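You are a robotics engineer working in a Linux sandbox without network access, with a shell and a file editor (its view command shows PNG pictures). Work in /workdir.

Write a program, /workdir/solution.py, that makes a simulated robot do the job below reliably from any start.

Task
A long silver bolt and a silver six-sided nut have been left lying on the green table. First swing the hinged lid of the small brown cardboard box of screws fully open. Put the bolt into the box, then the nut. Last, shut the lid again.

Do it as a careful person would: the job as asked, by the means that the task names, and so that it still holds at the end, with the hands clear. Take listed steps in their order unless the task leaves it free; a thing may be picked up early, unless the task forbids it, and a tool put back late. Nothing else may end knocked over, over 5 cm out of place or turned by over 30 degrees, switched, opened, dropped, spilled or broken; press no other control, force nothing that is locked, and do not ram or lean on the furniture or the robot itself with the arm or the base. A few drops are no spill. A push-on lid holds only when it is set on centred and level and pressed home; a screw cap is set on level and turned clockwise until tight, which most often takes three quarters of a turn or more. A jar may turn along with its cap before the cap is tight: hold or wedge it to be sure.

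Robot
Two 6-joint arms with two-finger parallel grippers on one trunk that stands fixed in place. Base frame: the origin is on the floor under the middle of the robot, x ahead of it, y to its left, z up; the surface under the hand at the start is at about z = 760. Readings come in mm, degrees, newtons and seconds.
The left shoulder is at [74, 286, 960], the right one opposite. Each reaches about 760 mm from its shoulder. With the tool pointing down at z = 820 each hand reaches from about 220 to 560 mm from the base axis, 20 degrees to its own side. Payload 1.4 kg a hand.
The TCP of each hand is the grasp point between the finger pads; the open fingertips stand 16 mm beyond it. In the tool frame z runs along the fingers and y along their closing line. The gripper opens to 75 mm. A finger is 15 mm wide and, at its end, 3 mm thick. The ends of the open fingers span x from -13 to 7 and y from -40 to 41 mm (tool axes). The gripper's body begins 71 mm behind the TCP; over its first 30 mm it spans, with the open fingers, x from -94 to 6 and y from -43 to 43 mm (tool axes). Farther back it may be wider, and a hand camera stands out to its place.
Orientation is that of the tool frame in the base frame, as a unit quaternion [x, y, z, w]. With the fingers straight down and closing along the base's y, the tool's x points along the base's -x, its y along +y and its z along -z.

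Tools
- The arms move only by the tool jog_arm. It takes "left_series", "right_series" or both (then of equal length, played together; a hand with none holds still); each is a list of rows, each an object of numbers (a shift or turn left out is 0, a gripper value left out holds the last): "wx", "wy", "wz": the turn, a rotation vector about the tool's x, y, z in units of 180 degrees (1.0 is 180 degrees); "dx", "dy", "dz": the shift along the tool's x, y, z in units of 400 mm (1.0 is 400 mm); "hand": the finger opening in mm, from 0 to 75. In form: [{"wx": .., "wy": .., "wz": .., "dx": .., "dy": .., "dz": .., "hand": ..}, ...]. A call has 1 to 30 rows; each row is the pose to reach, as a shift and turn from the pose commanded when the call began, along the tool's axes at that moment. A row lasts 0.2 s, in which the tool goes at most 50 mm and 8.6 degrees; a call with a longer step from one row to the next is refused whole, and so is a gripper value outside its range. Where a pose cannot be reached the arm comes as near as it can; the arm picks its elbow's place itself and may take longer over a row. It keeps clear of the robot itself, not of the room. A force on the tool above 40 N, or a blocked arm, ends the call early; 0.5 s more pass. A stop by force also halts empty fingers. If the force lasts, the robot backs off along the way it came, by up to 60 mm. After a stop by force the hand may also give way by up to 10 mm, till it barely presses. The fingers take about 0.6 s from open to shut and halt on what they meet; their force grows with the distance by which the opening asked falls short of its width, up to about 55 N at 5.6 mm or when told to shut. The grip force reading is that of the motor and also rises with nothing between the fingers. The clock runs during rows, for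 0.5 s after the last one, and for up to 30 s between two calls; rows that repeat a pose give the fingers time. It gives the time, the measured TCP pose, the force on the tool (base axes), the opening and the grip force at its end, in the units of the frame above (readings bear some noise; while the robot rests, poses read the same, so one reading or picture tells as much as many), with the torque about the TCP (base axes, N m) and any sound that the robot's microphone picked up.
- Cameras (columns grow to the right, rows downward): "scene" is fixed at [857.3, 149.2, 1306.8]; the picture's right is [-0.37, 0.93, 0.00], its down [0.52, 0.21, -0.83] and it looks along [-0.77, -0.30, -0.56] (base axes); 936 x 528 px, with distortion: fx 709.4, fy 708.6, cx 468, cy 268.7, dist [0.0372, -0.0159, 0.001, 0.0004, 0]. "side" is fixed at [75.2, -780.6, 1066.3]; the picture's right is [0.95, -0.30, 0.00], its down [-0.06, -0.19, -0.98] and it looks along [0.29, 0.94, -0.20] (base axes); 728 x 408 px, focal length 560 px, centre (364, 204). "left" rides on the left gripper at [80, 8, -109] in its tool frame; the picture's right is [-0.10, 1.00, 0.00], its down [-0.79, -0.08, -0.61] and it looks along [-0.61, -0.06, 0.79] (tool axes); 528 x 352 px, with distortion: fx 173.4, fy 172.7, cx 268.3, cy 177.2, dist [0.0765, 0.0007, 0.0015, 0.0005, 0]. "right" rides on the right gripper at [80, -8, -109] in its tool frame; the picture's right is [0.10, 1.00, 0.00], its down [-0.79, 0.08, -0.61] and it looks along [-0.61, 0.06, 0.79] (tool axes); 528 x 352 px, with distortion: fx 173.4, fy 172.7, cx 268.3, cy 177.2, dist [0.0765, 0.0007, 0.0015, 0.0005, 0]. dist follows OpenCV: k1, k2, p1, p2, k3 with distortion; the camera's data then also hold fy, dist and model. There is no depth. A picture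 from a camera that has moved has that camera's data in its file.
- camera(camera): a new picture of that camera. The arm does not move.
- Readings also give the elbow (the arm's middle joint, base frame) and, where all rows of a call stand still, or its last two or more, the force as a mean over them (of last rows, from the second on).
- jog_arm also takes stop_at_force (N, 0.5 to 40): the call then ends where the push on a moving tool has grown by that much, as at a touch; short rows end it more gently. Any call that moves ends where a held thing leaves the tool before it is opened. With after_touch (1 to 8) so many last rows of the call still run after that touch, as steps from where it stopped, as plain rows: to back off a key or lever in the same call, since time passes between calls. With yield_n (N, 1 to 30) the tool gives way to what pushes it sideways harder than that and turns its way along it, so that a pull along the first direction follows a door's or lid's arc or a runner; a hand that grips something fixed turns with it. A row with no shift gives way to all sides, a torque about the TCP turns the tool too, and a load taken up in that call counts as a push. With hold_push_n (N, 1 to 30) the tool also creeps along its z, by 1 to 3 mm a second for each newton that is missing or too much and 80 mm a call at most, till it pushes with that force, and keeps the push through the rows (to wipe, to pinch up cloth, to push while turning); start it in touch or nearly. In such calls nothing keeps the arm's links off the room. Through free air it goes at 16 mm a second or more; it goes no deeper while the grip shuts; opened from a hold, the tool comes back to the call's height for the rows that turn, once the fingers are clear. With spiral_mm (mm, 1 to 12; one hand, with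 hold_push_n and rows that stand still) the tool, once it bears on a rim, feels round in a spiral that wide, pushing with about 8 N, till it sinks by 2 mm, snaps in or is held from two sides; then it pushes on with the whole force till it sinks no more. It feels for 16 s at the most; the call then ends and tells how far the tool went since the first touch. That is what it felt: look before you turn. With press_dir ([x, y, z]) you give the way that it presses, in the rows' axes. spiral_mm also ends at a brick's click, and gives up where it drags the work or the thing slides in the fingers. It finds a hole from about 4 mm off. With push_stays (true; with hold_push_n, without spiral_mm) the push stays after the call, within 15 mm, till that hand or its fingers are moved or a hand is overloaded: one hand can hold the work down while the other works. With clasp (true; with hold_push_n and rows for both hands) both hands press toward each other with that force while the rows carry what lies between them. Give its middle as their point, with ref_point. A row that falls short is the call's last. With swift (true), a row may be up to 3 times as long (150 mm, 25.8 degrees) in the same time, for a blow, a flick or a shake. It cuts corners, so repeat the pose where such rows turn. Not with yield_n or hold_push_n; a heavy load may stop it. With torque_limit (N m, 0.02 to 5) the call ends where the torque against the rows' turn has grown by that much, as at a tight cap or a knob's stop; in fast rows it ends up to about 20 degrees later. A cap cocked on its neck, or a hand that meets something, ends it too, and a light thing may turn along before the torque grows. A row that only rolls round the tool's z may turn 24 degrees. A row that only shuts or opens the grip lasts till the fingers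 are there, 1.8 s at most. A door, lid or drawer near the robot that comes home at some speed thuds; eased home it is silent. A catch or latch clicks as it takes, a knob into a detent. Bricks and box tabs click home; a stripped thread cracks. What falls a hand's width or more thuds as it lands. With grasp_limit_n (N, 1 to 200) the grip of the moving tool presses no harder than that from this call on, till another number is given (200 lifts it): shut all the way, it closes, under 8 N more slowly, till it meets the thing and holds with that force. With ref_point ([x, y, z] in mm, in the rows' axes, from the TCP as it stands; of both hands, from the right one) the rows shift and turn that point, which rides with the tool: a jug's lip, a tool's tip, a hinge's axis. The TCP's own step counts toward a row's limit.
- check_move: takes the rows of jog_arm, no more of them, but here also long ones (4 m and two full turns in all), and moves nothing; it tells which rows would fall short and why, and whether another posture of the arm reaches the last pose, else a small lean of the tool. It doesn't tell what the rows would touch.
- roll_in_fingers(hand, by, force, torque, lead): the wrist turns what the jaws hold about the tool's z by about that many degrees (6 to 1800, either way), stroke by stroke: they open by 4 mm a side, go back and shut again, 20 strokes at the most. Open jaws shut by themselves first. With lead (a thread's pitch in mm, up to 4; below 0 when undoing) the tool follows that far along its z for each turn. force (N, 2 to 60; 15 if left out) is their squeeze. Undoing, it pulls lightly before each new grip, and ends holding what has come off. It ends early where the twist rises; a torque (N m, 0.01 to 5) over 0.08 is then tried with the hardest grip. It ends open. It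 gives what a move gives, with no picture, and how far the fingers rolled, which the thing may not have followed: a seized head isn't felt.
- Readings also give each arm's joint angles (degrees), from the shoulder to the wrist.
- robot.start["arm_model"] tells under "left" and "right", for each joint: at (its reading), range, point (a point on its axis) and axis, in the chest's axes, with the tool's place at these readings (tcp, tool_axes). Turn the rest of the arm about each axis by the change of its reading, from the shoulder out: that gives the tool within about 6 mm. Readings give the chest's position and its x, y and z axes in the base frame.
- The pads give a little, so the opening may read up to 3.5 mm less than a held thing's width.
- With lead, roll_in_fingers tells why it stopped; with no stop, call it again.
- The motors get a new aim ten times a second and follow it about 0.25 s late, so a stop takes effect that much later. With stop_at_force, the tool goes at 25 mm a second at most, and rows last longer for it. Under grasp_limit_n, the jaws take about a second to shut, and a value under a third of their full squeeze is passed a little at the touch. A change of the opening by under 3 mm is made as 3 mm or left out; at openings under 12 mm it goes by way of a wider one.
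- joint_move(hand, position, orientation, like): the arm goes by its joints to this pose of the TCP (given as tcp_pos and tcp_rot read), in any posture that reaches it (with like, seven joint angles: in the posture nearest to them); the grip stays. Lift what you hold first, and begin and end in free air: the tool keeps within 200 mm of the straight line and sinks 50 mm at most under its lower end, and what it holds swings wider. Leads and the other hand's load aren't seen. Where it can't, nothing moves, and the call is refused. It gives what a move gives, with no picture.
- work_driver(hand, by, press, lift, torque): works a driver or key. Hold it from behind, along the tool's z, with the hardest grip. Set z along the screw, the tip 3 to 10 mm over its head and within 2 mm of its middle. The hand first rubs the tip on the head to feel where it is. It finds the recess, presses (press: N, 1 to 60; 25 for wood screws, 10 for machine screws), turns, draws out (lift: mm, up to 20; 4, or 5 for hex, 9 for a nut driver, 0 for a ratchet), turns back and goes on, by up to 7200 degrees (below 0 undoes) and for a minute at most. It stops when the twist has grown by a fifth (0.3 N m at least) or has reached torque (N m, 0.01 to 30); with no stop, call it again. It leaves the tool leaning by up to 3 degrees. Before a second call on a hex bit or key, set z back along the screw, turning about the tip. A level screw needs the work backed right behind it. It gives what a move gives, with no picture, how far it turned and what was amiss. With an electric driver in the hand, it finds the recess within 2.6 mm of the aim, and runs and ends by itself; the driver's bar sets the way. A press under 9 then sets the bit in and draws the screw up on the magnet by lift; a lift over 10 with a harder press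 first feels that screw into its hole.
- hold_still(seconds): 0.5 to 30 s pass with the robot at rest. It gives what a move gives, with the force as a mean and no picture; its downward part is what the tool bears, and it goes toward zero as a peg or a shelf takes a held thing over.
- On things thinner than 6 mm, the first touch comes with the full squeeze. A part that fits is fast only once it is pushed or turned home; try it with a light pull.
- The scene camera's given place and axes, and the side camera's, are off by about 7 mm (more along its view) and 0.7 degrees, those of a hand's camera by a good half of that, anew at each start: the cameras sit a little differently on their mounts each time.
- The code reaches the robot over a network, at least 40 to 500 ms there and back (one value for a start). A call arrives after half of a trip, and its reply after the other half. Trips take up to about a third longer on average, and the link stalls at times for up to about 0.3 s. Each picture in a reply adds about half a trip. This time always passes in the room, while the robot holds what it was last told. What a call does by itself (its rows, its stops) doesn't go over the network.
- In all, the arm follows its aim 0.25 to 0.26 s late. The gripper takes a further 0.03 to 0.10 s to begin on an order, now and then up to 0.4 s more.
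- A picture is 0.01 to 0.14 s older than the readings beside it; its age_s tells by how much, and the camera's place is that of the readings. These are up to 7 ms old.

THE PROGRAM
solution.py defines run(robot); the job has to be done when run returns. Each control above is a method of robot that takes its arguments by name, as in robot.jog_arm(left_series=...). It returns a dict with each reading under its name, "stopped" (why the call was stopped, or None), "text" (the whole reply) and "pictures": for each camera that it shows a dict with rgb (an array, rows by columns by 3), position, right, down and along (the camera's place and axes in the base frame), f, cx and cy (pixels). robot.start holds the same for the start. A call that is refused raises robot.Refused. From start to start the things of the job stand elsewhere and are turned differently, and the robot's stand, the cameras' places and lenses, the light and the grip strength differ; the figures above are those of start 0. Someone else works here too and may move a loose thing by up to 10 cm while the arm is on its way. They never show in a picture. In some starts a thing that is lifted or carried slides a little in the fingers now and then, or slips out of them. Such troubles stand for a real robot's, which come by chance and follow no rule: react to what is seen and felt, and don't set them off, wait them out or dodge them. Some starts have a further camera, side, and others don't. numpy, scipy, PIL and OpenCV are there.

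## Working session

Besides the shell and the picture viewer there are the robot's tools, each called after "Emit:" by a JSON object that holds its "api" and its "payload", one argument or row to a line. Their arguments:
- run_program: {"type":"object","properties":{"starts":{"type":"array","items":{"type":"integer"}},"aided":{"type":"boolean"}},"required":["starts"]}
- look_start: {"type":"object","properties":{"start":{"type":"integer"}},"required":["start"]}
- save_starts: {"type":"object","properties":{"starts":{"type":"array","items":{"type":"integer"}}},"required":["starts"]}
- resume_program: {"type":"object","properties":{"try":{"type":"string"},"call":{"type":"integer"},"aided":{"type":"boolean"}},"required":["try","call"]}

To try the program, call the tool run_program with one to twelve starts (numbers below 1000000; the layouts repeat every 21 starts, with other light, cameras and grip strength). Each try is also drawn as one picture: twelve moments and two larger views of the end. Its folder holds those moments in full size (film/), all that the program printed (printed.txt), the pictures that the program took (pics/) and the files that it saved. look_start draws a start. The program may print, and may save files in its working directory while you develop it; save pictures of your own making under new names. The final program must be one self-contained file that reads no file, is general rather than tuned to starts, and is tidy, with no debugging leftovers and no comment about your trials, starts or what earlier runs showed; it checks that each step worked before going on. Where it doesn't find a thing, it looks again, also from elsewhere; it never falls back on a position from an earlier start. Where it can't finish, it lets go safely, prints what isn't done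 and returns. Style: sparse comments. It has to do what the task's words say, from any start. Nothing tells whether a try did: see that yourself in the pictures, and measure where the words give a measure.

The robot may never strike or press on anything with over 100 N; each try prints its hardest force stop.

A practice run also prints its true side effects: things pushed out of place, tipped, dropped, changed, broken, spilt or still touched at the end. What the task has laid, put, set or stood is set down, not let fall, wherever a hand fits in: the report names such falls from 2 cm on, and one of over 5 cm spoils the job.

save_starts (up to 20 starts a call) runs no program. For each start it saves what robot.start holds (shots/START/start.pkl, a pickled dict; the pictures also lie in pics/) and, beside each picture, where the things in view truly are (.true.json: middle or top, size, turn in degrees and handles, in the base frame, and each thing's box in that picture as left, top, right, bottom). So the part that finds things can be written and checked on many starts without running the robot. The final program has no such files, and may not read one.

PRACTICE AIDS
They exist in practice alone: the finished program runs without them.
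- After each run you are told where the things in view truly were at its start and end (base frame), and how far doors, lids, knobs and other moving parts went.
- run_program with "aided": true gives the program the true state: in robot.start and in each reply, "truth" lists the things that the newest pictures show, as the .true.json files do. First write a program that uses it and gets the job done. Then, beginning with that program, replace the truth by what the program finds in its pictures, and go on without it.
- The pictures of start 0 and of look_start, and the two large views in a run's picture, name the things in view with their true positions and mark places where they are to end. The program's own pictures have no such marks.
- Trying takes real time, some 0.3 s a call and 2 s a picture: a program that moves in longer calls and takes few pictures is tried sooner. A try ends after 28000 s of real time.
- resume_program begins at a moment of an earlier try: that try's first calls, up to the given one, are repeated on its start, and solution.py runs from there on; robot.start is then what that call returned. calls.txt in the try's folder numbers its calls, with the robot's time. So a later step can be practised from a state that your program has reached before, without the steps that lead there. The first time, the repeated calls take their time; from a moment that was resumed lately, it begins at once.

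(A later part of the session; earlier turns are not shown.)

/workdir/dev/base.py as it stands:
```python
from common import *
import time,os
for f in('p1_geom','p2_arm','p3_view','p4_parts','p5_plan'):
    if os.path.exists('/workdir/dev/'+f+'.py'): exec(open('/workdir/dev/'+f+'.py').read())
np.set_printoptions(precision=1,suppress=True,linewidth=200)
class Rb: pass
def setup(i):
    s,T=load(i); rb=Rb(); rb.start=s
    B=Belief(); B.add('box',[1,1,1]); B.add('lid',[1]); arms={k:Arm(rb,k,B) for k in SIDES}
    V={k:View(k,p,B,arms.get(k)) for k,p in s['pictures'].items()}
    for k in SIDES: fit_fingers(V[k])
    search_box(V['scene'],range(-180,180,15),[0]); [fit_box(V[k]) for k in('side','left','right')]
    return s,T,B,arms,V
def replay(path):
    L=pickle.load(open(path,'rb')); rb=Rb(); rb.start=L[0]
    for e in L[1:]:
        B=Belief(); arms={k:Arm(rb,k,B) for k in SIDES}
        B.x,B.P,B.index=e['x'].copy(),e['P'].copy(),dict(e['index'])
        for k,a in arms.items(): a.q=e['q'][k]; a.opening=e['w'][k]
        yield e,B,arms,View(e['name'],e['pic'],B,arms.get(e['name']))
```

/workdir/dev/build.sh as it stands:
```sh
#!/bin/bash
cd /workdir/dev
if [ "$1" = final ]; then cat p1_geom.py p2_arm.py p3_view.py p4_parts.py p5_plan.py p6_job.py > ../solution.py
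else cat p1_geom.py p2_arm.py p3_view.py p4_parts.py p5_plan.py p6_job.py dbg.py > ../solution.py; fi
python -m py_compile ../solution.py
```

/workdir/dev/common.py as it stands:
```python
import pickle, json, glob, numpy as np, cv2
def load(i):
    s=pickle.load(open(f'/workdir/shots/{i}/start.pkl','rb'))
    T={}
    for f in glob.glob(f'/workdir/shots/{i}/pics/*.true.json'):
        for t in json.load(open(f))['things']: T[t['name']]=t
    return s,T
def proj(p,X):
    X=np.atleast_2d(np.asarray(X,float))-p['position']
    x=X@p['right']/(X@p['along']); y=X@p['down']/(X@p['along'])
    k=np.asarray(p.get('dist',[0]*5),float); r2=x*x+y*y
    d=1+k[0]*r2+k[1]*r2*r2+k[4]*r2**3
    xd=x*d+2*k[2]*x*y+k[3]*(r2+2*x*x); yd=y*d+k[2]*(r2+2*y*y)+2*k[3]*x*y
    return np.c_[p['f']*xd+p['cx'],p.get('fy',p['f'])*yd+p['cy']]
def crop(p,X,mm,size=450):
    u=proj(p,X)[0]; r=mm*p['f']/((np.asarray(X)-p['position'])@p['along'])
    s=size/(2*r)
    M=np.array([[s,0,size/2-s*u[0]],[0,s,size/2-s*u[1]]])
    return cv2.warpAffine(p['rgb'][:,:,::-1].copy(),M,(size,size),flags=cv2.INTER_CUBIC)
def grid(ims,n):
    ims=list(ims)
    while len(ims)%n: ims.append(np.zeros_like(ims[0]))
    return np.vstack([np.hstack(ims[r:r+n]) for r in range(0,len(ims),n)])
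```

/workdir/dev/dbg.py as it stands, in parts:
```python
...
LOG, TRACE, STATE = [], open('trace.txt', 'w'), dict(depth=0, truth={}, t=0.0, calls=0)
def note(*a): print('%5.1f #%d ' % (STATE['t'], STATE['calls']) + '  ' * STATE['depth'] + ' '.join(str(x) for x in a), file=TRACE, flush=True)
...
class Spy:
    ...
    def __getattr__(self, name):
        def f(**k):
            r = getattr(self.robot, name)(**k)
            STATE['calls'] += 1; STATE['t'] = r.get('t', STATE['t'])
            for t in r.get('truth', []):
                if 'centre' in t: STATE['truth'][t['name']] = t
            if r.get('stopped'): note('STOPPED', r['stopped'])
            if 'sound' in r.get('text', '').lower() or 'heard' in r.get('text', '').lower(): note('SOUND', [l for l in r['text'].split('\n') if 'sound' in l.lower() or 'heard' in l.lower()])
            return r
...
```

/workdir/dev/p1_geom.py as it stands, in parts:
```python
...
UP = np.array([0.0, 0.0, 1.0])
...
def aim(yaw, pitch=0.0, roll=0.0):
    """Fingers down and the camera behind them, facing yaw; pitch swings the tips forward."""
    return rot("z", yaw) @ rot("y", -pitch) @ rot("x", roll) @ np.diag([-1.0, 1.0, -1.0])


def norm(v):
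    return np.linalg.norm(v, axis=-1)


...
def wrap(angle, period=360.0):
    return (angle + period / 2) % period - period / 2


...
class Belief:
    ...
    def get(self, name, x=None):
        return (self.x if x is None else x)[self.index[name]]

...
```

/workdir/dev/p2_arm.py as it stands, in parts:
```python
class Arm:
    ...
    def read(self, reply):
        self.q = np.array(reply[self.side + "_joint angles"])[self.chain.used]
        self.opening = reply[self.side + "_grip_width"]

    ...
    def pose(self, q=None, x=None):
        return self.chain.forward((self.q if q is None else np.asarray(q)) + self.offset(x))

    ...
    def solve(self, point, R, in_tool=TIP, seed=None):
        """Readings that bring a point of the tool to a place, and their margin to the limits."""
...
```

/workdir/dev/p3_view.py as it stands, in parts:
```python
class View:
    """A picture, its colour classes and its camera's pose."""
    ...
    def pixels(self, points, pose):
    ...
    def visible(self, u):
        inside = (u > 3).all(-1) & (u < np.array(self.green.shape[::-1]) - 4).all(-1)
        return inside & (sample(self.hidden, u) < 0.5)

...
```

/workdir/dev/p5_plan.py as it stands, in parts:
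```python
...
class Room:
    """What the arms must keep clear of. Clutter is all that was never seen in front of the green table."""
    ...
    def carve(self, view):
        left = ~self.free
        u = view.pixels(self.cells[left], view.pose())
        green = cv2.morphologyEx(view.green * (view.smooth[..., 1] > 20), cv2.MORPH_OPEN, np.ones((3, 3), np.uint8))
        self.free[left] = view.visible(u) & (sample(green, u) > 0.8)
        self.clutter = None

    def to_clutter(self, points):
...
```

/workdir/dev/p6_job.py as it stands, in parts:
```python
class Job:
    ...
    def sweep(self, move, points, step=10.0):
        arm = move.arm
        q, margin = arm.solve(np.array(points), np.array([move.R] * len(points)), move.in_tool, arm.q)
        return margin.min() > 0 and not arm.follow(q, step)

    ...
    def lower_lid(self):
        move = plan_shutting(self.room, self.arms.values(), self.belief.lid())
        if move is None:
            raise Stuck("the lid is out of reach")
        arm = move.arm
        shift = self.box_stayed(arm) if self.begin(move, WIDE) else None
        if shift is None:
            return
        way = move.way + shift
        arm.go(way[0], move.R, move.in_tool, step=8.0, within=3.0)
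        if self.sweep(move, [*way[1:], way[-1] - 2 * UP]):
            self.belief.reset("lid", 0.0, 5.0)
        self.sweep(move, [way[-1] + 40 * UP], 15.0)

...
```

View /workdir/runs/007_start4/film.png

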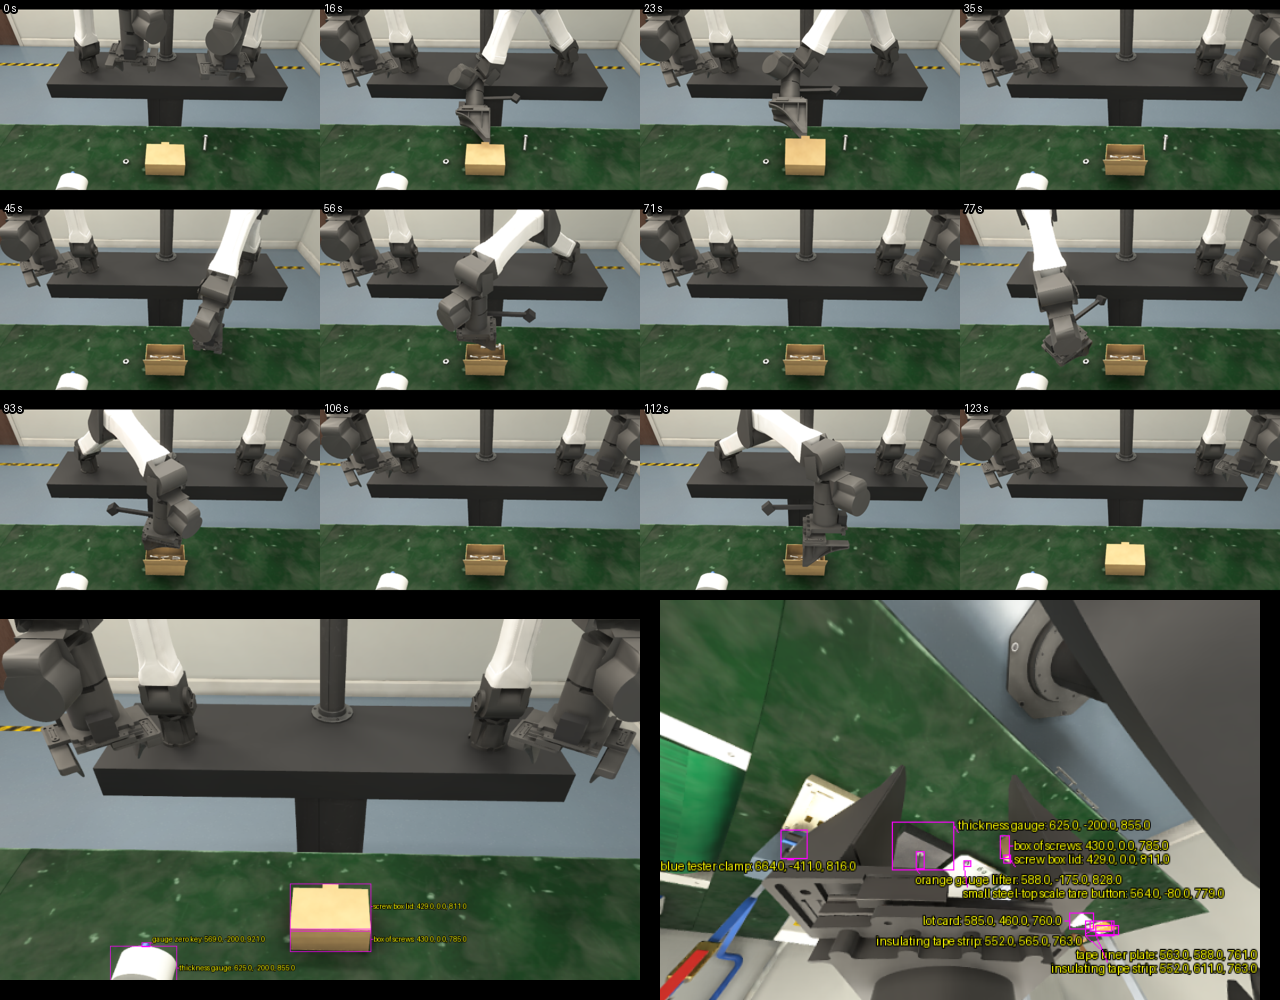

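```bash
cd /workdir/runs/007_start4; cut -c1-190 trace.txt | grep -v 'travel\|> survey\|< survey'
```

```text
  4.6 #6   - find_box [scene,side,right,left] range(-180, 180, 15) [0.00] = True  
  4.6 #6   - look scene side right left = [scene,side,right,left] box [433.8   2.9   0.1] lid 0.7 true [430.0, 0.0, 785.0] -0.0 
  4.6 #6   - take_stock [scene,side,right,left] = None bolt[351.8 131.8] yaw 169 nut[ 430.7 -114.2] yaw 21 nut[ 433.1 -112.1] yaw 9 bolt[349.9 131.8] yaw 177 nut[ 430.1 -109.2] yaw -14 cut 
  4.6 #6 - locate bolt = bolt[351.8 131.8] yaw 169  
  4.6 #6 - grasp_for_box bolt[351.8 131.8] yaw 169 115.00 = Move(1.6 left yaw -11 pitch 0 roll 0 end [345.9 133.  760. ])  
  4.6 #6 - locate bolt = bolt[351.8 131.8] yaw 169  
  4.6 #6 - grasp_for_box bolt[351.8 131.8] yaw 169 115.00 = Move(1.6 left yaw -11 pitch 0 roll 0 end [345.9 133.  760. ])  
  4.6 #6 - locate bolt = bolt[351.8 131.8] yaw 169  
  4.6 #6 - grasp_for_box bolt[351.8 131.8] yaw 169 115.00 = Move(1.6 left yaw -11 pitch 0 roll 0 end [345.9 133.  760. ])  
  4.6 #6 - locate nut = nut[ 430.7 -114.2] yaw 21  
  4.6 #6 - grasp_for_box nut[ 430.7 -114.2] yaw 21 115.00 = Move(3.0 left yaw -99 pitch 15 roll 8 end [ 430.7 -114.2  762.1])  
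  4.6 #6 - locate nut = nut[ 430.7 -114.2] yaw 21  
  4.6 #6 - grasp_for_box nut[ 430.7 -114.2] yaw 21 115.00 = Move(3.0 left yaw -99 pitch 15 roll 8 end [ 430.7 -114.2  762.1])  
  4.6 #6 - locate nut = nut[ 430.7 -114.2] yaw 21  
  4.6 #6 - grasp_for_box nut[ 430.7 -114.2] yaw 21 115.00 = Move(3.0 left yaw -99 pitch 15 roll 8 end [ 430.7 -114.2  762.1])  
  4.6 #6 > lift_lid 
  4.6 #6   - plan_opening . dict_values([<<run_path>.Arm object at 0x7f7e9f371d30>, <<run_path>.Arm object at 0x7f7eae5ecb90>]) 0.70 = Move(3.5 left yaw -90 pitch 0 roll 65 end [497.7   3.  
 15.3 #9   - look left scene = [left,scene] box [428.2  -0.6   0.3] lid 0.7 true [430.0, 0.0, 785.0] -0.0 
 17.6 #11   - go [376.2  -0.6 796. ] . [  1.5 -37.5  16. ] = None err [ 0.5 -0.7 -1. ] w 74.9 
 17.6 #13   - look left scene = [left,scene] box [428.   -0.9   0.4] lid 0.8 true [430.0, 0.0, 785.0] -0.0 
 19.5 #14   - go [391.  -1. 798.] . [  1.5 -37.5  16. ] = None err [-1.3  0.7 -0.5] w 74.9 
 22.6 #17   - look left scene = [left,scene] box [424.9   0.7   0.4] lid 45.1 true [430.0, 0.0, 785.0] 44.5 
 26.3 #20   - look left scene = [left,scene] box [424.7   1.    0.4] lid 101.3 true [430.0, 0.0, 785.0] 102.0 
 28.2 #21   - go [488.    3.1 869.7] . [  1.5 -37.5  16. ] = None err [-0.3 -0.2 -1.5] w 74.9 
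 28.2 #23   - look left scene = [left,scene] box [425.3   1.3   0.3] lid 114.1 true [430.0, 0.0, 785.0] 115.3 
 30.1 #24 < lift_lid  = None  
 35.4 #29   - look scene side right left = [scene,side,right,left] box [425.3   1.4   0.2] lid 114.4 true [430.0, 0.0, 785.0] 115.3 
 35.4 #29   - take_stock [scene,side,right,left] = None bolt[342.7 129.8] yaw 169 nut[ 422.4 -115.7] yaw 21 nut[ 424.3 -113.8] yaw 9 bolt[342.2 130.9] yaw 177 nut[ 431.1 -109.3] yaw 30 
 35.4 #29 - locate bolt = bolt[342.7 129.8] yaw 169  
 35.4 #29 - grasp_for_box bolt[342.7 129.8] yaw 169 = Move(1.6 left yaw -11 pitch 0 roll 0 end [336.8 131.  760. ])  
 35.4 #29 > pick bolt[342.7 129.8] yaw 169 .
 35.4 #29   - grasp_for_box bolt[342.7 129.8] yaw 169 = Move(1.6 left yaw -11 pitch 0 roll 0 end [336.8 131.  760. ])  
 39.5 #32   - look left scene = [left,scene] box [424.8   0.1   0.3] lid 114.3 true [430.0, 0.0, 785.0] 115.3 
 43.3 #35   - go [340.9 128.4 784. ] . [ 1.5  0.  16. ] = None err [-0.5  0.6 -0.8] w 28.1 
 43.3 #36   - close_look left bolt[346.8 127.3] yaw 170 12 = bolt[346.8 128.6] yaw 170  
 46.6 #40   - go [340.9 129.7 766. ] . [ 1.5  0.  16. ] = None err [ 1.6 -0.9  0.3] w 28.1 
 46.6 #41   - close_look left bolt[346.8 128.6] yaw 170 12 = bolt[346.3 128.4] yaw 170  
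 47.9 #42   - go [340.4 129.5 755. ] . [ 1.5  0.  16. ] = None err [-2.   0.8  3. ] w 28.1 
 49.3 #43   - set_grip 0 = None w 8.4 
 51.0 #44   - go [340.4 129.5 790. ] . [ 1.5  0.  16. ] = None err [-0.3  0.7 -0.5] w 8.4 
 51.0 #44 < pick  = Move(1.6 left yaw -11 pitch 0 roll 0 end [336.8 131.  760. ])  
 51.0 #44 > carry_to_box bolt Move(1.6 left yaw -11 pitch 0 roll 0 end [336.8 131.  760. ])
 56.2 #47   - look left scene = [left,scene] box [425.4  -0.5   0.3] lid 114.6 true [430.0, 0.0, 785.0] 115.3 
 56.2 #47   > set_down bolt Move(1.0 left yaw -90 pitch 0 roll 0 end [424.7  18.1 769. ]) [ 0.6 -0.6  0. ]
 59.5 #51     - go [425.3  17.5 835. ] . [ 1.5  0.  16. ] = None err [ 1.4 -1.9 -0.3] w 8.4 
 60.9 #52     - go [425.3  17.5 805. ] . [ 1.5  0.  16. ] = None err [-3.1  3.  -4.1] w 8.4 
 62.7 #53     - go [425.3  17.5 769. ] . [ 1.5  0.  16. ] = None err [-0.5  1.   0.6] w 8.4 
 64.1 #54     - set_grip 16.40 = None w 16.3 
 67.0 #55     - go [425.3  17.5 855. ] . [ 1.5  0.  16. ] = None err [ 1.5 -1.7  1.1] w 16.3 
 67.0 #55   < set_down  = True  
 67.0 #56   - look left = [left] box [425.6  -0.7   0.3] lid 115.1 true [430.0, 0.0, 785.0] 115.3 
 67.0 #56 < carry_to_box  = None  
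 70.7 #61   - look scene side right left = [scene,side,right,left] box [425.5  -0.6   0.3] lid 115.0 true [430.0, 0.0, 785.0] 115.3 
 70.7 #61   - take_stock [scene,side,right,left] = None nut[ 422.9 -117.6] yaw 21 nut[ 424.9 -115.8] yaw 10 nut[ 431.4 -109.3] yaw 25 
 70.7 #61 - locate nut = nut[ 422.9 -117.6] yaw 21  
 70.7 #61 - grasp_for_box nut[ 422.9 -117.6] yaw 21 = Move(2.1 right yaw -39 pitch 0 roll 0 end [ 422.9 -117.6  760. ])  
 70.7 #61 > pick nut[ 422.9 -117.6] yaw 21 .
 70.7 #61   - grasp_for_box nut[ 422.9 -117.6] yaw 21 = Move(2.1 right yaw -39 pitch 0 roll 0 end [ 422.9 -117.6  760. ])  
 77.5 #64   - look right scene = [right,scene] box [426.3  -0.2   0.5] lid 114.4 true [430.0, 0.0, 785.0] 115.3 
 79.6 #65   - go [ 422.7 -117.5  784. ] . [ 1.5  0.  16. ] = None err [ 0.7 -1.3 -0.3] w 33.8 
 79.6 #66   - close_look right nut[ 422.7 -117.5] yaw 22 12 = nut[ 420.3 -116.4] yaw 19  
 81.5 #68   - go [ 420.3 -116.4  766. ] . [ 1.5  0.  16. ] = None err [-0.1  1.4 -0.1] w 33.8 
 81.5 #69   - close_look right nut[ 420.3 -116.4] yaw 19 12 = nut[ 420.5 -115.8] yaw 22  
 82.8 #70   - go [ 420.5 -115.8  755. ] . [ 1.5  0.  16. ] = None err [ 0.  -0.3  5. ] w 33.8 
 84.2 #71   - set_grip 0 = None w 15.6 
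 86.0 #72   - go [ 420.5 -115.8  790. ] . [ 1.5  0.  16. ] = None err [-1.8  0.2 -1.7] w 15.2 
 86.0 #72 < pick  = Move(2.1 right yaw -39 pitch 0 roll 0 end [ 422.9 -117.6  760. ])  
 86.0 #72 > carry_to_box nut Move(2.1 right yaw -39 pitch 0 roll 0 end [ 422.9 -117.6  760. ])
 94.3 #76   - look right scene = [right,scene] box [426.   -1.    0.5] lid 114.3 true [430.0, 0.0, 785.0] 115.3 
 94.3 #76   > set_down nut Move(1.0 right yaw 90 pitch 0 roll 0 end [426.6 -34.2 769. ]) [-0.3 -0.8  0. ]
 95.4 #77     - go [426.3 -35.  835. ] . [ 1.5  0.  16. ] = None err [ 0.3 -0.2 -1.3] w 15.2 
 96.7 #78     - go [426.3 -35.  805. ] . [ 1.5  0.  16. ] = None err [-1.1  1.  -0.6] w 15.2 
 98.5 #79     - go [426.3 -35.  769. ] . [ 1.5  0.  16. ] = None err [1.  2.  2.9] w 15.2 
 99.8 #80     - set_grip 23.20 = None w 23.2 
102.8 #81     - go [426.3 -35.  855. ] . [ 1.5  0.  16. ] = None err [ 0.3 -0.4 -1.5] w 23.2 
102.8 #81   < set_down  = True  
102.8 #82   - look right = [right] box [426.2  -1.5   0.4] lid 114.4 true [430.0, 0.0, 785.0] 115.3 
102.8 #82 < carry_to_box  = None  
106.3 #87   - look scene side right left = [scene,side,right,left] box [425.9  -1.1   0.4] lid 114.5 true [430.0, 0.0, 785.0] 115.3 
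106.3 #87   - take_stock [scene,side,right,left] = None  
106.3 #87 > lower_lid 
106.3 #87   - plan_shutting . dict_values([<<run_path>.Arm object at 0x7f7e9f371d30>, <<run_path>.Arm object at 0x7f7eae5ecb90>]) 114.50 = Move(2.7 right yaw 90 pitch 0 roll -18 end [399.9  
111.4 #90   - look right scene = [right,scene] box [426.   -0.9   0.4] lid 114.4 true [430.0, 0.0, 785.0] 115.3 
112.8 #91   - go [522.   -0.2 898.1] . [  1.5 -37.5  16. ] = None err [2.5 0.5 1.1] w 74.9 
118.1 #92   SOUND ['heard: thud']
119.3 #93 < lower_lid  = None  
122.7 #98   - look scene side right left = [scene,side,right,left] box [425.9  -0.9   0.4] lid 0.5 true [430.0, 0.0, 785.0] -0.0 
122.7 #98   - take_stock [scene,side,right,left] = None  
```

```bash
cd /workdir/dev; cat > pics.py <<'E'
import sys,pickle,cv2,numpy as np
from common import grid
L=pickle.load(open(f'/workdir/runs/{sys.argv[1]}/log.pkl','rb'))[1:]
ims=[]
for t in sys.argv[2:]:
    e=[e for e in L if e['tag']==int(t)][0]; im=cv2.resize(e['pic']['rgb'][:,:,::-1],(720,480),interpolation=cv2.INTER_CUBIC)
    cv2.putText(im,t+' '+e['name'],(5,20),0,.7,(0,255,255),2); ims.append(im)
cv2.imwrite('/tmp/a.png',grid(ims,2))
E
python pics.py 007_start4 41 46 56 82
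```

```text
(no output)
```

View /tmp/a.png

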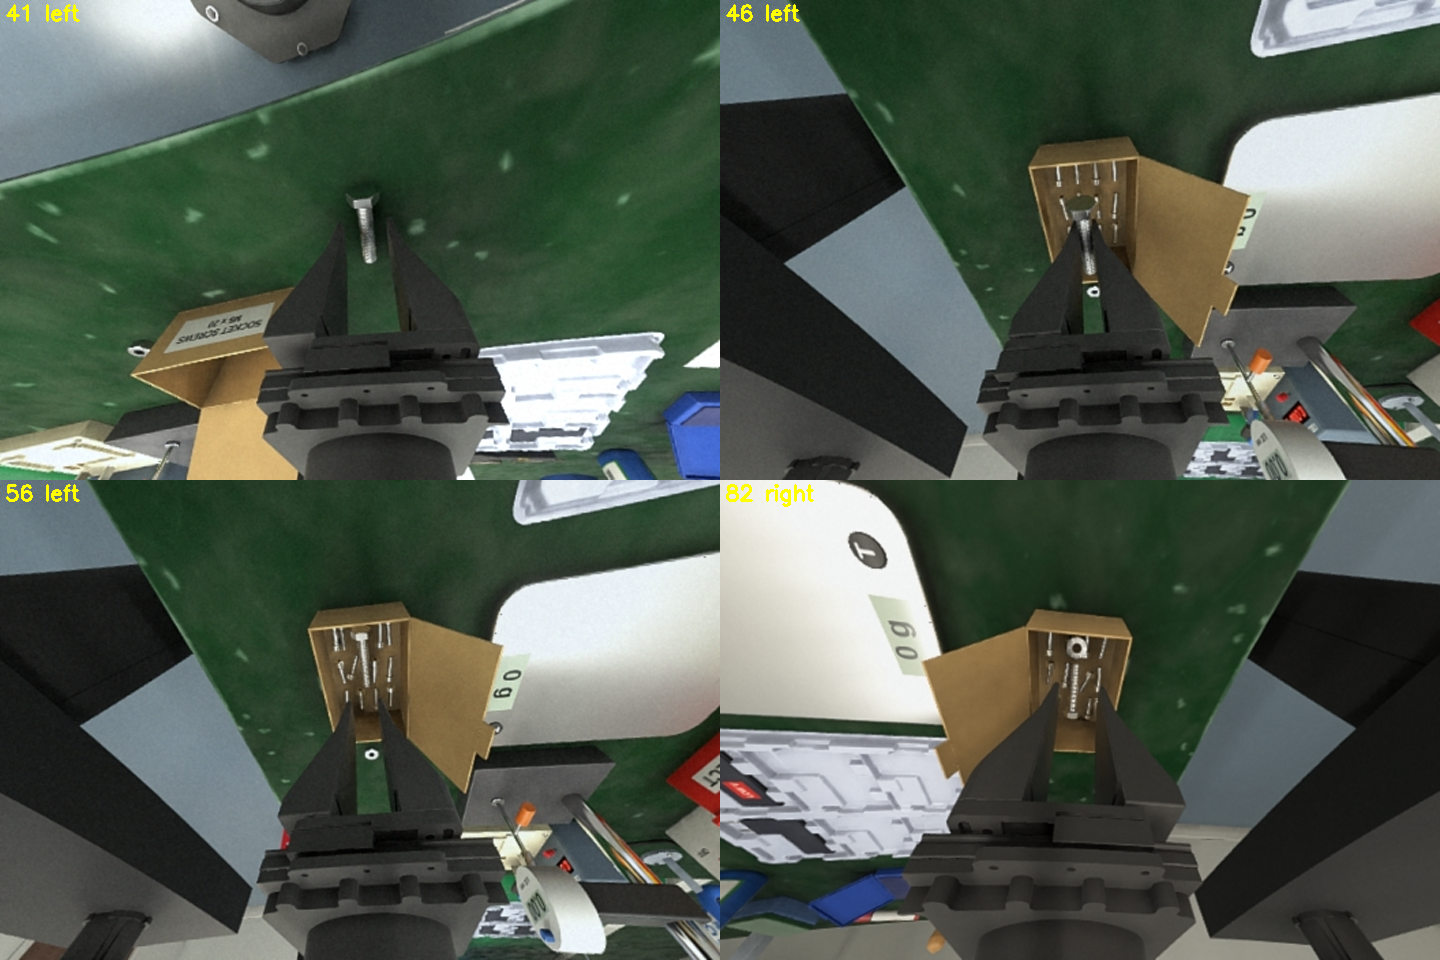

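```bash
cd /workdir/runs/007_start4; ls pics | head -8; ls pics | grep -c true; python - <<'E'
import json,glob
for f in sorted(glob.glob('pics/*.true.json'))[:0]: print(f)
E
cd /workdir/dev; python - <<'E'
s=open('dbg.py').read()
s=s.replace("""            if r.get('stopped')""","""            screws = sorted((round(t['centre'][1] / 30), t['centre'], t['yaw'], t['tilt']) for t in r.get('truth', []) if 'M5' in t['name'])
            if len(screws) > 7 and screws != STATE.get('screws'):
                STATE['screws'] = screws
                note('SCREWS', ' '.join('%d,%d,%d:%d' % (*c, wrap(y, 180)) for _, c, y, t in screws), [(t['name'][6:], t['centre'], t['yaw'], t['tilt']) for t in r['truth'] if 'spare' in t['name']])
            if r.get('stopped')""")
open('dbg.py','w').write(s)
s=open('p6_job.py').read()
s=s.replace("""        if self.sweep(move, [*way[1:], way[-1] - 2 * UP]):
""","""        if self.sweep(move, way[1:-2], 7.0) and self.sweep(move, [*way[-2:], way[-1] - 2 * UP], 2.0):
""")
open('p6_job.py','w').write(s)
E
./build.sh
cat > t9.py <<'E'
from base import *
s,T,B,arms,V=setup(4); v=V['left']; arm=arms['left']
ims=[]
g=np.stack(np.meshgrid(np.arange(650,250,-3.),np.arange(450,-450,-3.),[765.],indexing='ij'),-1)[:,:,0]
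for P,yaw,pitch in(([290,330,960],-35,0),([300,310,950],-35,25),([310,310,950],0,25),([320,300,950],-20,35),([330,290,950],-60,35),([330,290,950],20,30)):
    q,m=arm.solve(np.array(P,float),aim(yaw,pitch)); print(q,m); v.q=q
    u=v.pixels(g,v.pose()); ok=v.visible(u)
    res=np.minimum(norm(np.gradient(u,axis=0)),norm(np.gradient(u,axis=1)))/3
    im=cv2.applyColorMap((res*300).clip(0,255).astype(np.uint8),cv2.COLORMAP_JET)*ok[...,None]
    cv2.rectangle(im,(131,61),(169,85),(255,255,255)); ims.append(cv2.resize(im,None,fx=1.5,fy=1.5))
cv2.imwrite('/tmp/a.png',grid(ims,3))
E
python t9.py
```

```text
000_left.json
000_left.png
000_right.json
000_right.png
000_scene.json
000_scene.png
000_side.json
000_side.png
0
[ -0.3  -1.2 106.7  74.   90.4 -36.2] 13.980426774052873
[ -7.7 -18.5 123.7  55.6  73.6 -40.8] 32.38163880793723
[ -2.1 -19.9 125.2  49.2  89.3  -2.8] 38.823445742139285
[ -6.1 -25.6 131.7  41.4  75.5 -22.7] 43.300056531402646
[-11.  -10.2 119.1  58.2  57.5 -68.2] 29.80262558684298
[  7.7 -18.4 125.4  45.3 103.6  23.6] 42.700704795242395
```

View /tmp/a.png

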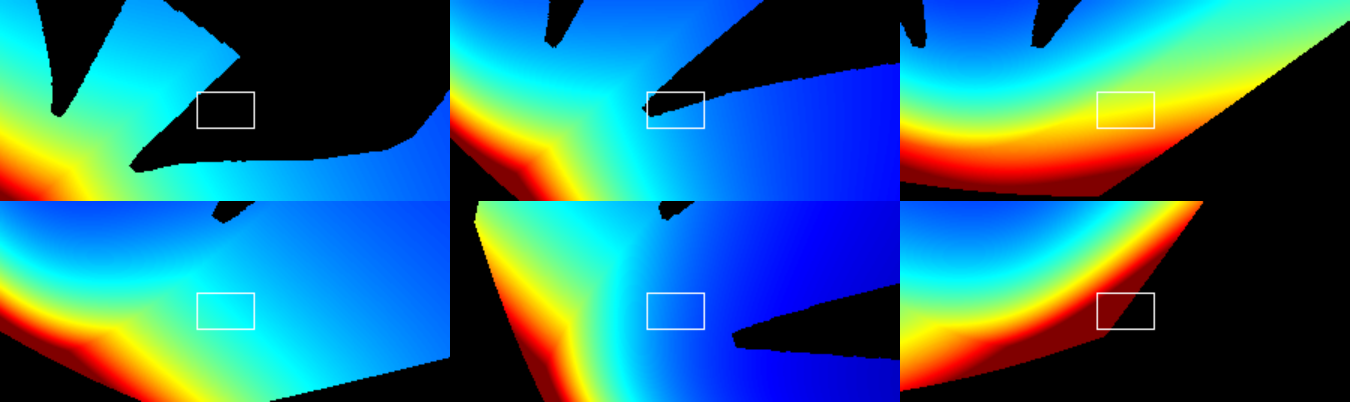

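Emit:
{"api": "run_program", "payload": {
  "starts": [9,19],
  "aided": true
}}

```text
start 9: the program ran to its end; ended at 134 s after 96 calls; force stops 0; side effects: none; picture: runs/008_start9/film.png
truly, at the start (base frame, mm): screw box lid middle [429.0, 0.0, 811.0], turned to -0.0 degrees (shut 0.0, open 115.0); spare bolt middle [467.0, 89.0, 769.0], turned -159.0 degrees; spare nut middle [404.0, -161.0, 764.0], turned -101.0 degrees; box of screws middle [430.0, 0.0, 785.0], turned -90.0 degrees; gauge zero key middle [569.0, -200.0, 921.0], slid to -0.0 (shut 0.0, open 2.0); orange gauge lifter middle [588.0, -175.0, 828.0], slid to -0.0 (shut 0.0, open 20.0); small steel-top scale tare button middle [564.0, -80.0, 779.0], slid to -0.0 (shut 0.0, open 2.0); thickness gauge middle [625.0, -200.0, 855.0], turned -90.0 degrees
truly, at the end (base frame, mm): screw box lid middle [429.0, 0.0, 811.0], turned to -0.0 degrees (shut 0.0, open 115.0); gauge zero key middle [569.0, -200.0, 921.0], slid to -0.0 (shut 0.0, open 2.0); orange gauge lifter middle [588.0, -175.0, 828.0], slid to -0.0 (shut 0.0, open 20.0); lot card middle [585.0, 460.0, 760.0], turned -97.0 degrees; thickness gauge middle [625.0, -200.0, 855.0], turned -90.0 degrees; box of screws middle [430.0, 0.0, 785.0], turned -90.0 degrees; blue tester clamp middle [664.0, -411.0, 816.0], turned to 61.9 degrees (shut 0.0, open 62.0); insulating tape strip middle [552.0, 565.0, 763.0], turned -90.0 degrees; small steel-top scale tare button middle [564.0, -80.0, 779.0], slid to -0.0 (shut 0.0, open 2.0); tester power switch middle [687.0, -328.0, 801.0], turned to 22.0 degrees (shut -22.0, open 22.0); tape liner plate middle [563.0, 588.0, 761.0], turned -90.0 degrees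; insulating tape strip middle [552.0, 611.0, 763.0], turned -90.0 degrees
truly, parts that move: screw box lid turns from 0 (shut) to 115 (open) degrees: -0 at the start, -0 to 113.8 on the way, -0 at the end; gauge zero key slides from 0 (shut) to 2 (open) mm: -0 at the start, -0 to -0 on the way, -0 at the end; orange gauge lifter slides from 0 (shut) to 20 (open) mm: -0 at the start, -0 to -0 on the way, -0 at the end; small steel-top scale tare button slides from 0 (shut) to 2 (open) mm: -0 at the start, -0 to -0 on the way, -0 at the end; blue tester clamp turns from 0 (shut) to 62 (open) degrees: 61.9 at the start, 61.9 to 61.9 on the way, 61.9 at the end; tester power switch turns from -22 (shut) to 22 (open) degrees: 22 at the start, 22 to 22 on the way, 22 at the end
Done: the bolt and the nut are in the box, and its lid is shut.

start 19: the program ran to its end; ended at 7 s after 6 calls; force stops 0; side effects: none; picture: runs/008_start19/film.png
truly, at the start (base frame, mm): screw box lid middle [429.0, 0.0, 811.0], turned to -0.0 degrees (shut 0.0, open 115.0); spare bolt middle [324.0, 136.0, 769.0], turned -3.0 degrees; box of screws top [430.0, 0.0, 761.0], turned -90.0 degrees; spare nut middle [412.0, -113.0, 764.0], turned 121.0 degrees; box of screws middle [430.0, 0.0, 785.0], turned -90.0 degrees; gauge zero key middle [569.0, -200.0, 921.0], slid to -0.0 (shut 0.0, open 2.0); small steel-top scale tare button middle [564.0, -80.0, 779.0], slid to -0.0 (shut 0.0, open 2.0); orange gauge lifter middle [588.0, -175.0, 828.0], slid to -0.0 (shut 0.0, open 20.0); small steel-top scale middle [650.0, -25.0, 769.0], turned -90.0 degrees; thickness gauge middle [625.0, -200.0, 855.0], turned -90.0 degrees
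truly, at the end (base frame, mm): screw box lid middle [429.0, 0.0, 811.0], turned to -0.0 degrees (shut 0.0, open 115.0); spare bolt middle [324.0, 136.0, 769.0], turned -3.0 degrees; box of screws top [430.0, 0.0, 761.0], turned -90.0 degrees; spare nut middle [412.0, -113.0, 764.0], turned 121.0 degrees; gauge zero key middle [569.0, -200.0, 921.0], slid to -0.0 (shut 0.0, open 2.0); orange gauge lifter middle [588.0, -175.0, 828.0], slid to -0.0 (shut 0.0, open 20.0); lot card middle [585.0, 460.0, 760.0], turned -97.0 degrees; thickness gauge middle [625.0, -200.0, 855.0], turned -90.0 degrees; box of screws middle [430.0, 0.0, 785.0], turned -90.0 degrees; insulating tape strip middle [552.0, 565.0, 763.0], turned -90.0 degrees; blue tester clamp middle [664.0, -411.0, 816.0], turned to 61.9 degrees (shut 0.0, open 62.0); small steel-top scale tare button middle [564.0, -80.0, 779.0], slid to -0.0 (shut 0.0, open 2.0); tape liner plate middle [563.0, 588.0, 761.0], turned -90.0 degrees; insulating tape strip middle [552.0, 611.0, 763.0], turned -90.0 degrees
truly, parts that move: screw box lid turns from 0 (shut) to 115 (open) degrees: -0 at the start, -0 to -0 on the way, -0 at the end; gauge zero key slides from 0 (shut) to 2 (open) mm: -0 at the start, -0 to -0 on the way, -0 at the end; small steel-top scale tare button slides from 0 (shut) to 2 (open) mm: -0 at the start, -0 to -0 on the way, -0 at the end; orange gauge lifter slides from 0 (shut) to 20 (open) mm: -0 at the start, -0 to -0 on the way, -0 at the end; blue tester clamp turns from 0 (shut) to 62 (open) degrees: 61.9 at the start, 61.9 to 61.9 on the way, 61.9 at the end
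Not done: open the lid, put in the bolt, put in the nut, shut the lid (the lid's tab is out of reach).
```

```bash
cd /workdir/dev; cat >> base.py <<'E'
def heightmap(room,T={}):
    room.to_clutter(np.zeros((1,3)))
    h=((room.clutter<0)*np.arange(1,41)).max(-1)*8
    im=cv2.applyColorMap((h).clip(0,255).astype(np.uint8),cv2.COLORMAP_JET); im[h==0]=0; im[room.free[:,:,0]&(h==0)]=(40,70,40)
    for n in('box of screws','spare nut','spare bolt','thickness gauge','small steel-top scale'):
        if n in T and 'centre' in T[n]: c=((np.array(T[n]['centre'])-room.CORNER)/8).round().astype(int); im[c[0],c[1]]=255
    return cv2.resize(im[::-1,::-1],None,fx=4,fy=4,interpolation=0)
E
python - <<'E'
from base import *
ims=[];room=None
E_=list(replay('/workdir/runs/008_start19/log.pkl'))
s,T,B,arms,V=setup(19); room=Room(B)
for e,_,a,v in E_[2:]:
    if v.arm: arms[v.name].q=v.q
    w=View(e['name'],e['pic'],B,arms.get(e['name'])); room.carve(w); ims.append(cv2.resize(e['pic']['rgb'][:,:,::-1],(560,330)))
h=cv2.resize(heightmap(room,T),(560,330))
for v in V.values(): room.carve(v)
cv2.imwrite('/tmp/a.png',grid(ims[:2]+[h,cv2.resize(heightmap(room,T),(560,330))],2))
E
grep 'SCREWS\|SOUND\|set_grip\|STOP\|< pick' ../runs/008_start9/trace.txt | cut -c1-330
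```

```text
 24.4 #16   SCREWS 422,-34,765:-13 438,-35,765:-14 454,-33,765:-14 422,2,765:-8 438,-2,765:-8 454,-2,765:-18 422,35,765:-11 438,34,765:-12 454,35,765:-8 [('bolt', [467.0, 89.0, 769.0], -159.0, 0), ('nut', [404.0, -161.0, 764.0], -101.0, 0)]
 28.4 #19   SCREWS 406,-34,765:-17 422,-34,765:-13 438,-35,765:-14 454,-33,765:-14 406,0,765:-7 422,2,765:-8 438,-2,765:-8 454,-2,765:-18 422,35,765:-11 438,34,765:-12 454,35,765:-8 [('bolt', [467.0, 89.0, 769.0], -159.0, 0), ('nut', [404.0, -161.0, 764.0], -101.0, 0)]
 30.6 #21   SCREWS 422,-34,765:-13 438,-35,765:-14 454,-33,765:-14 406,0,765:-7 422,2,765:-8 438,-2,765:-8 454,-2,765:-18 422,35,765:-11 438,34,765:-12 454,35,765:-8 [('bolt', [467.0, 89.0, 769.0], -159.0, 0), ('nut', [404.0, -161.0, 764.0], -101.0, 0)]
 32.9 #24   SCREWS 422,-34,765:-13 438,-35,765:-14 454,-33,765:-14 406,0,765:-7 422,2,765:-8 438,-2,765:-8 454,-2,765:-18 406,35,765:-17 422,35,765:-11 438,34,765:-12 454,35,765:-8 [('bolt', [467.0, 89.0, 769.0], -159.0, 0), ('nut', [404.0, -161.0, 764.0], -101.0, 0)]
 38.1 #25   SCREWS 406,-34,765:-17 422,-34,765:-13 438,-35,765:-14 454,-33,765:-14 406,35,765:-17 422,35,765:-11 438,34,765:-12 454,35,765:-8 [('bolt', [467.0, 89.0, 769.0], -159.0, 0), ('nut', [404.0, -161.0, 764.0], -101.0, 0)]
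 44.6 #31   SCREWS 422,-34,765:-13 438,-35,765:-14 454,-33,765:-14 406,0,765:-7 422,2,765:-8 438,-2,765:-8 454,-2,765:-18 406,35,765:-17 422,35,765:-11 438,34,765:-12 454,35,765:-8 [('bolt', [467.0, 89.0, 769.0], -159.0, 0), ('nut', [404.0, -161.0, 764.0], -101.0, 0)]
 54.7 #42   - set_grip 0 = None w 8.6 
 56.6 #43 < pick  = Move(4.5 left yaw 25 pitch 0 roll -16 end [447.6  86.3 761.4])  
 63.4 #45   SCREWS 406,-34,765:-17 422,-34,765:-13 454,-33,765:-14 406,0,765:-7 422,2,765:-8 438,-2,765:-8 454,-2,765:-18 406,35,765:-17 422,35,765:-11 438,34,765:-12 454,35,765:-8 [('bolt', [429.0, 17.0, 840.0], 91.0, 15), ('nut', [404.0, -161.0, 764.0], -101.0, 0)]
 70.3 #51     SCREWS 406,-34,765:-17 422,-34,765:-13 454,-33,765:-14 406,0,765:-7 422,2,765:-7 438,-2,765:-8 454,-2,765:-18 406,35,765:-17 422,35,765:-11 438,34,765:-12 454,35,765:-8 [('bolt', [429.0, 16.0, 776.0], 90.0, 16), ('nut', [404.0, -161.0, 764.0], -101.0, 0)]
 71.8 #52     SCREWS 406,-34,765:-17 422,-34,765:-13 454,-33,765:-14 406,0,765:-7 417,2,765:-6 444,-3,765:-4 454,-2,765:-18 406,35,765:-17 421,35,765:-10 439,34,765:-7 454,35,765:-8 [('bolt', [432.0, 16.0, 770.0], 93.0, 0), ('nut', [404.0, -161.0, 764.0], -101.0, 0)]
 71.8 #52     - set_grip 16.60 = None w 16.5 
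 74.8 #53     SCREWS 406,-34,765:-17 422,-34,765:-13 454,-33,765:-14 406,0,765:-7 417,2,765:-6 444,-3,765:-4 454,-2,765:-18 406,35,765:-17 421,35,765:-9 439,34,765:-8 454,35,765:-8 [('bolt', [432.0, 16.0, 770.0], 93.0, 0), ('nut', [404.0, -161.0, 764.0], -101.0, 0)]
 74.8 #54   SCREWS 422,-34,765:-13 438,-35,765:-14 454,-33,765:-14 406,0,765:-7 417,2,765:-6 444,-3,765:-4 454,-2,765:-18 406,35,765:-17 421,35,765:-9 439,34,765:-8 454,35,765:-8 [('bolt', [432.0, 16.0, 770.0], 93.0, 0), ('nut', [404.0, -161.0, 764.0], -101.0, 0)]
 78.4 #55   SCREWS 406,-34,765:-17 422,-34,765:-13 438,-35,765:-14 406,0,765:-7 406,35,765:-17 421,35,765:-9 439,34,765:-8 454,35,765:-8 [('bolt', [432.0, 16.0, 770.0], 93.0, 0), ('nut', [404.0, -161.0, 764.0], -101.0, 0)]
 92.5 #69   - set_grip 0 = None w 15.4 
 94.4 #70 < pick  = Move(1.1 right yaw 78 pitch 0 roll 0 end [ 389.4 -158.7  760. ])  
 97.6 #72   SCREWS 406,-34,765:-17 422,-34,765:-13 438,-35,765:-14 454,-33,765:-14 406,0,765:-7 417,2,765:-6 444,-3,765:-4 454,-2,765:-18 406,35,765:-17 421,35,765:-9 454,35,765:-8 [('bolt', [432.0, 16.0, 770.0], 93.0, 0), ('nut', [428.0, -34.0, 845.0], -90.0, 1)]
102.3 #76     SCREWS 406,-34,765:-17 422,-34,765:-5 438,-35,765:-14 454,-33,765:-14 406,0,765:-7 417,2,765:-6 444,-3,765:-5 454,-2,765:-18 406,35,765:-17 421,35,765:-9 454,35,765:-8 [('bolt', [432.0, 16.0, 770.0], 93.0, 0), ('nut', [429.0, -30.0, 773.0], -90.0, 1)]
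103.7 #77     SCREWS 406,-34,765:-17 422,-34,765:-13 439,-35,765:-15 454,-33,765:-14 406,0,765:-7 417,2,765:-6 444,-3,765:-4 454,-2,765:-18 406,35,765:-17 421,35,765:-9 454,35,765:-8 [('bolt', [432.0, 16.0, 770.0], 93.0, 0), ('nut', [430.0, -30.0, 770.0], -97.0, 37)]
103.7 #77     - set_grip 23.40 = None w 23.3 
106.8 #79   SCREWS 406,-34,765:-17 422,-34,765:-13 439,-35,765:-15 454,-33,765:-14 406,0,765:-7 417,2,765:-6 444,-3,765:-4 454,-2,765:-18 406,35,765:-17 421,35,765:-9 439,34,765:-8 [('bolt', [432.0, 16.0, 770.0], 93.0, 0), ('nut', [430.0, -30.0, 770.0], -97.0, 37)]
110.4 #80   SCREWS 406,-34,765:-17 422,-34,765:-13 439,-35,765:-15 454,-33,765:-14 406,35,765:-17 421,35,765:-9 439,34,765:-8 454,35,765:-8 [('bolt', [432.0, 16.0, 770.0], 93.0, 0), ('nut', [430.0, -30.0, 770.0], -97.0, 37)]
115.8 #86   SCREWS 406,-34,765:-17 422,-34,765:-13 439,-35,765:-15 454,-33,765:-14 406,0,765:-7 417,2,765:-6 444,-3,765:-4 454,-2,765:-18 421,35,765:-9 439,34,765:-8 454,35,765:-8 [('bolt', [432.0, 16.0, 770.0], 93.0, 0), ('nut', [430.0, -30.0, 770.0], -97.0, 37)]
123.5 #89   SCREWS 406,-34,765:-17 422,-34,765:-12 439,-35,765:-15 454,-33,765:-14 406,0,765:-7 417,2,765:-6 444,-3,765:-4 454,-2,765:-18 406,35,765:-17 421,35,765:-9 439,34,765:-8 [('bolt', [432.0, 16.0, 770.0], 93.0, 0), ('nut', [430.0, -30.0, 770.0], -97.0, 37)]
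127.9 #90   SCREWS 406,-34,765:-17 422,-34,765:-12 439,-35,765:-15 454,-33,765:-14 406,0,765:-7 417,2,765:-6 444,-3,765:-4 454,-2,765:-18 406,35,765:-17 421,35,765:-9 440,34,765:-8 [('bolt', [432.0, 16.0, 770.0], 93.0, 0), ('nut', [430.0, -30.0, 769.0], -97.0, 37)]
132.6 #92   SCREWS 406,-34,765:-17 422,-34,765:-12 439,-35,765:-15 454,-33,765:-14 406,35,765:-17 421,35,765:-9 440,34,765:-8 454,35,765:-8 [('bolt', [432.0, 16.0, 770.0], 93.0, 0), ('nut', [430.0, -30.0, 770.0], -97.0, 37)]
```

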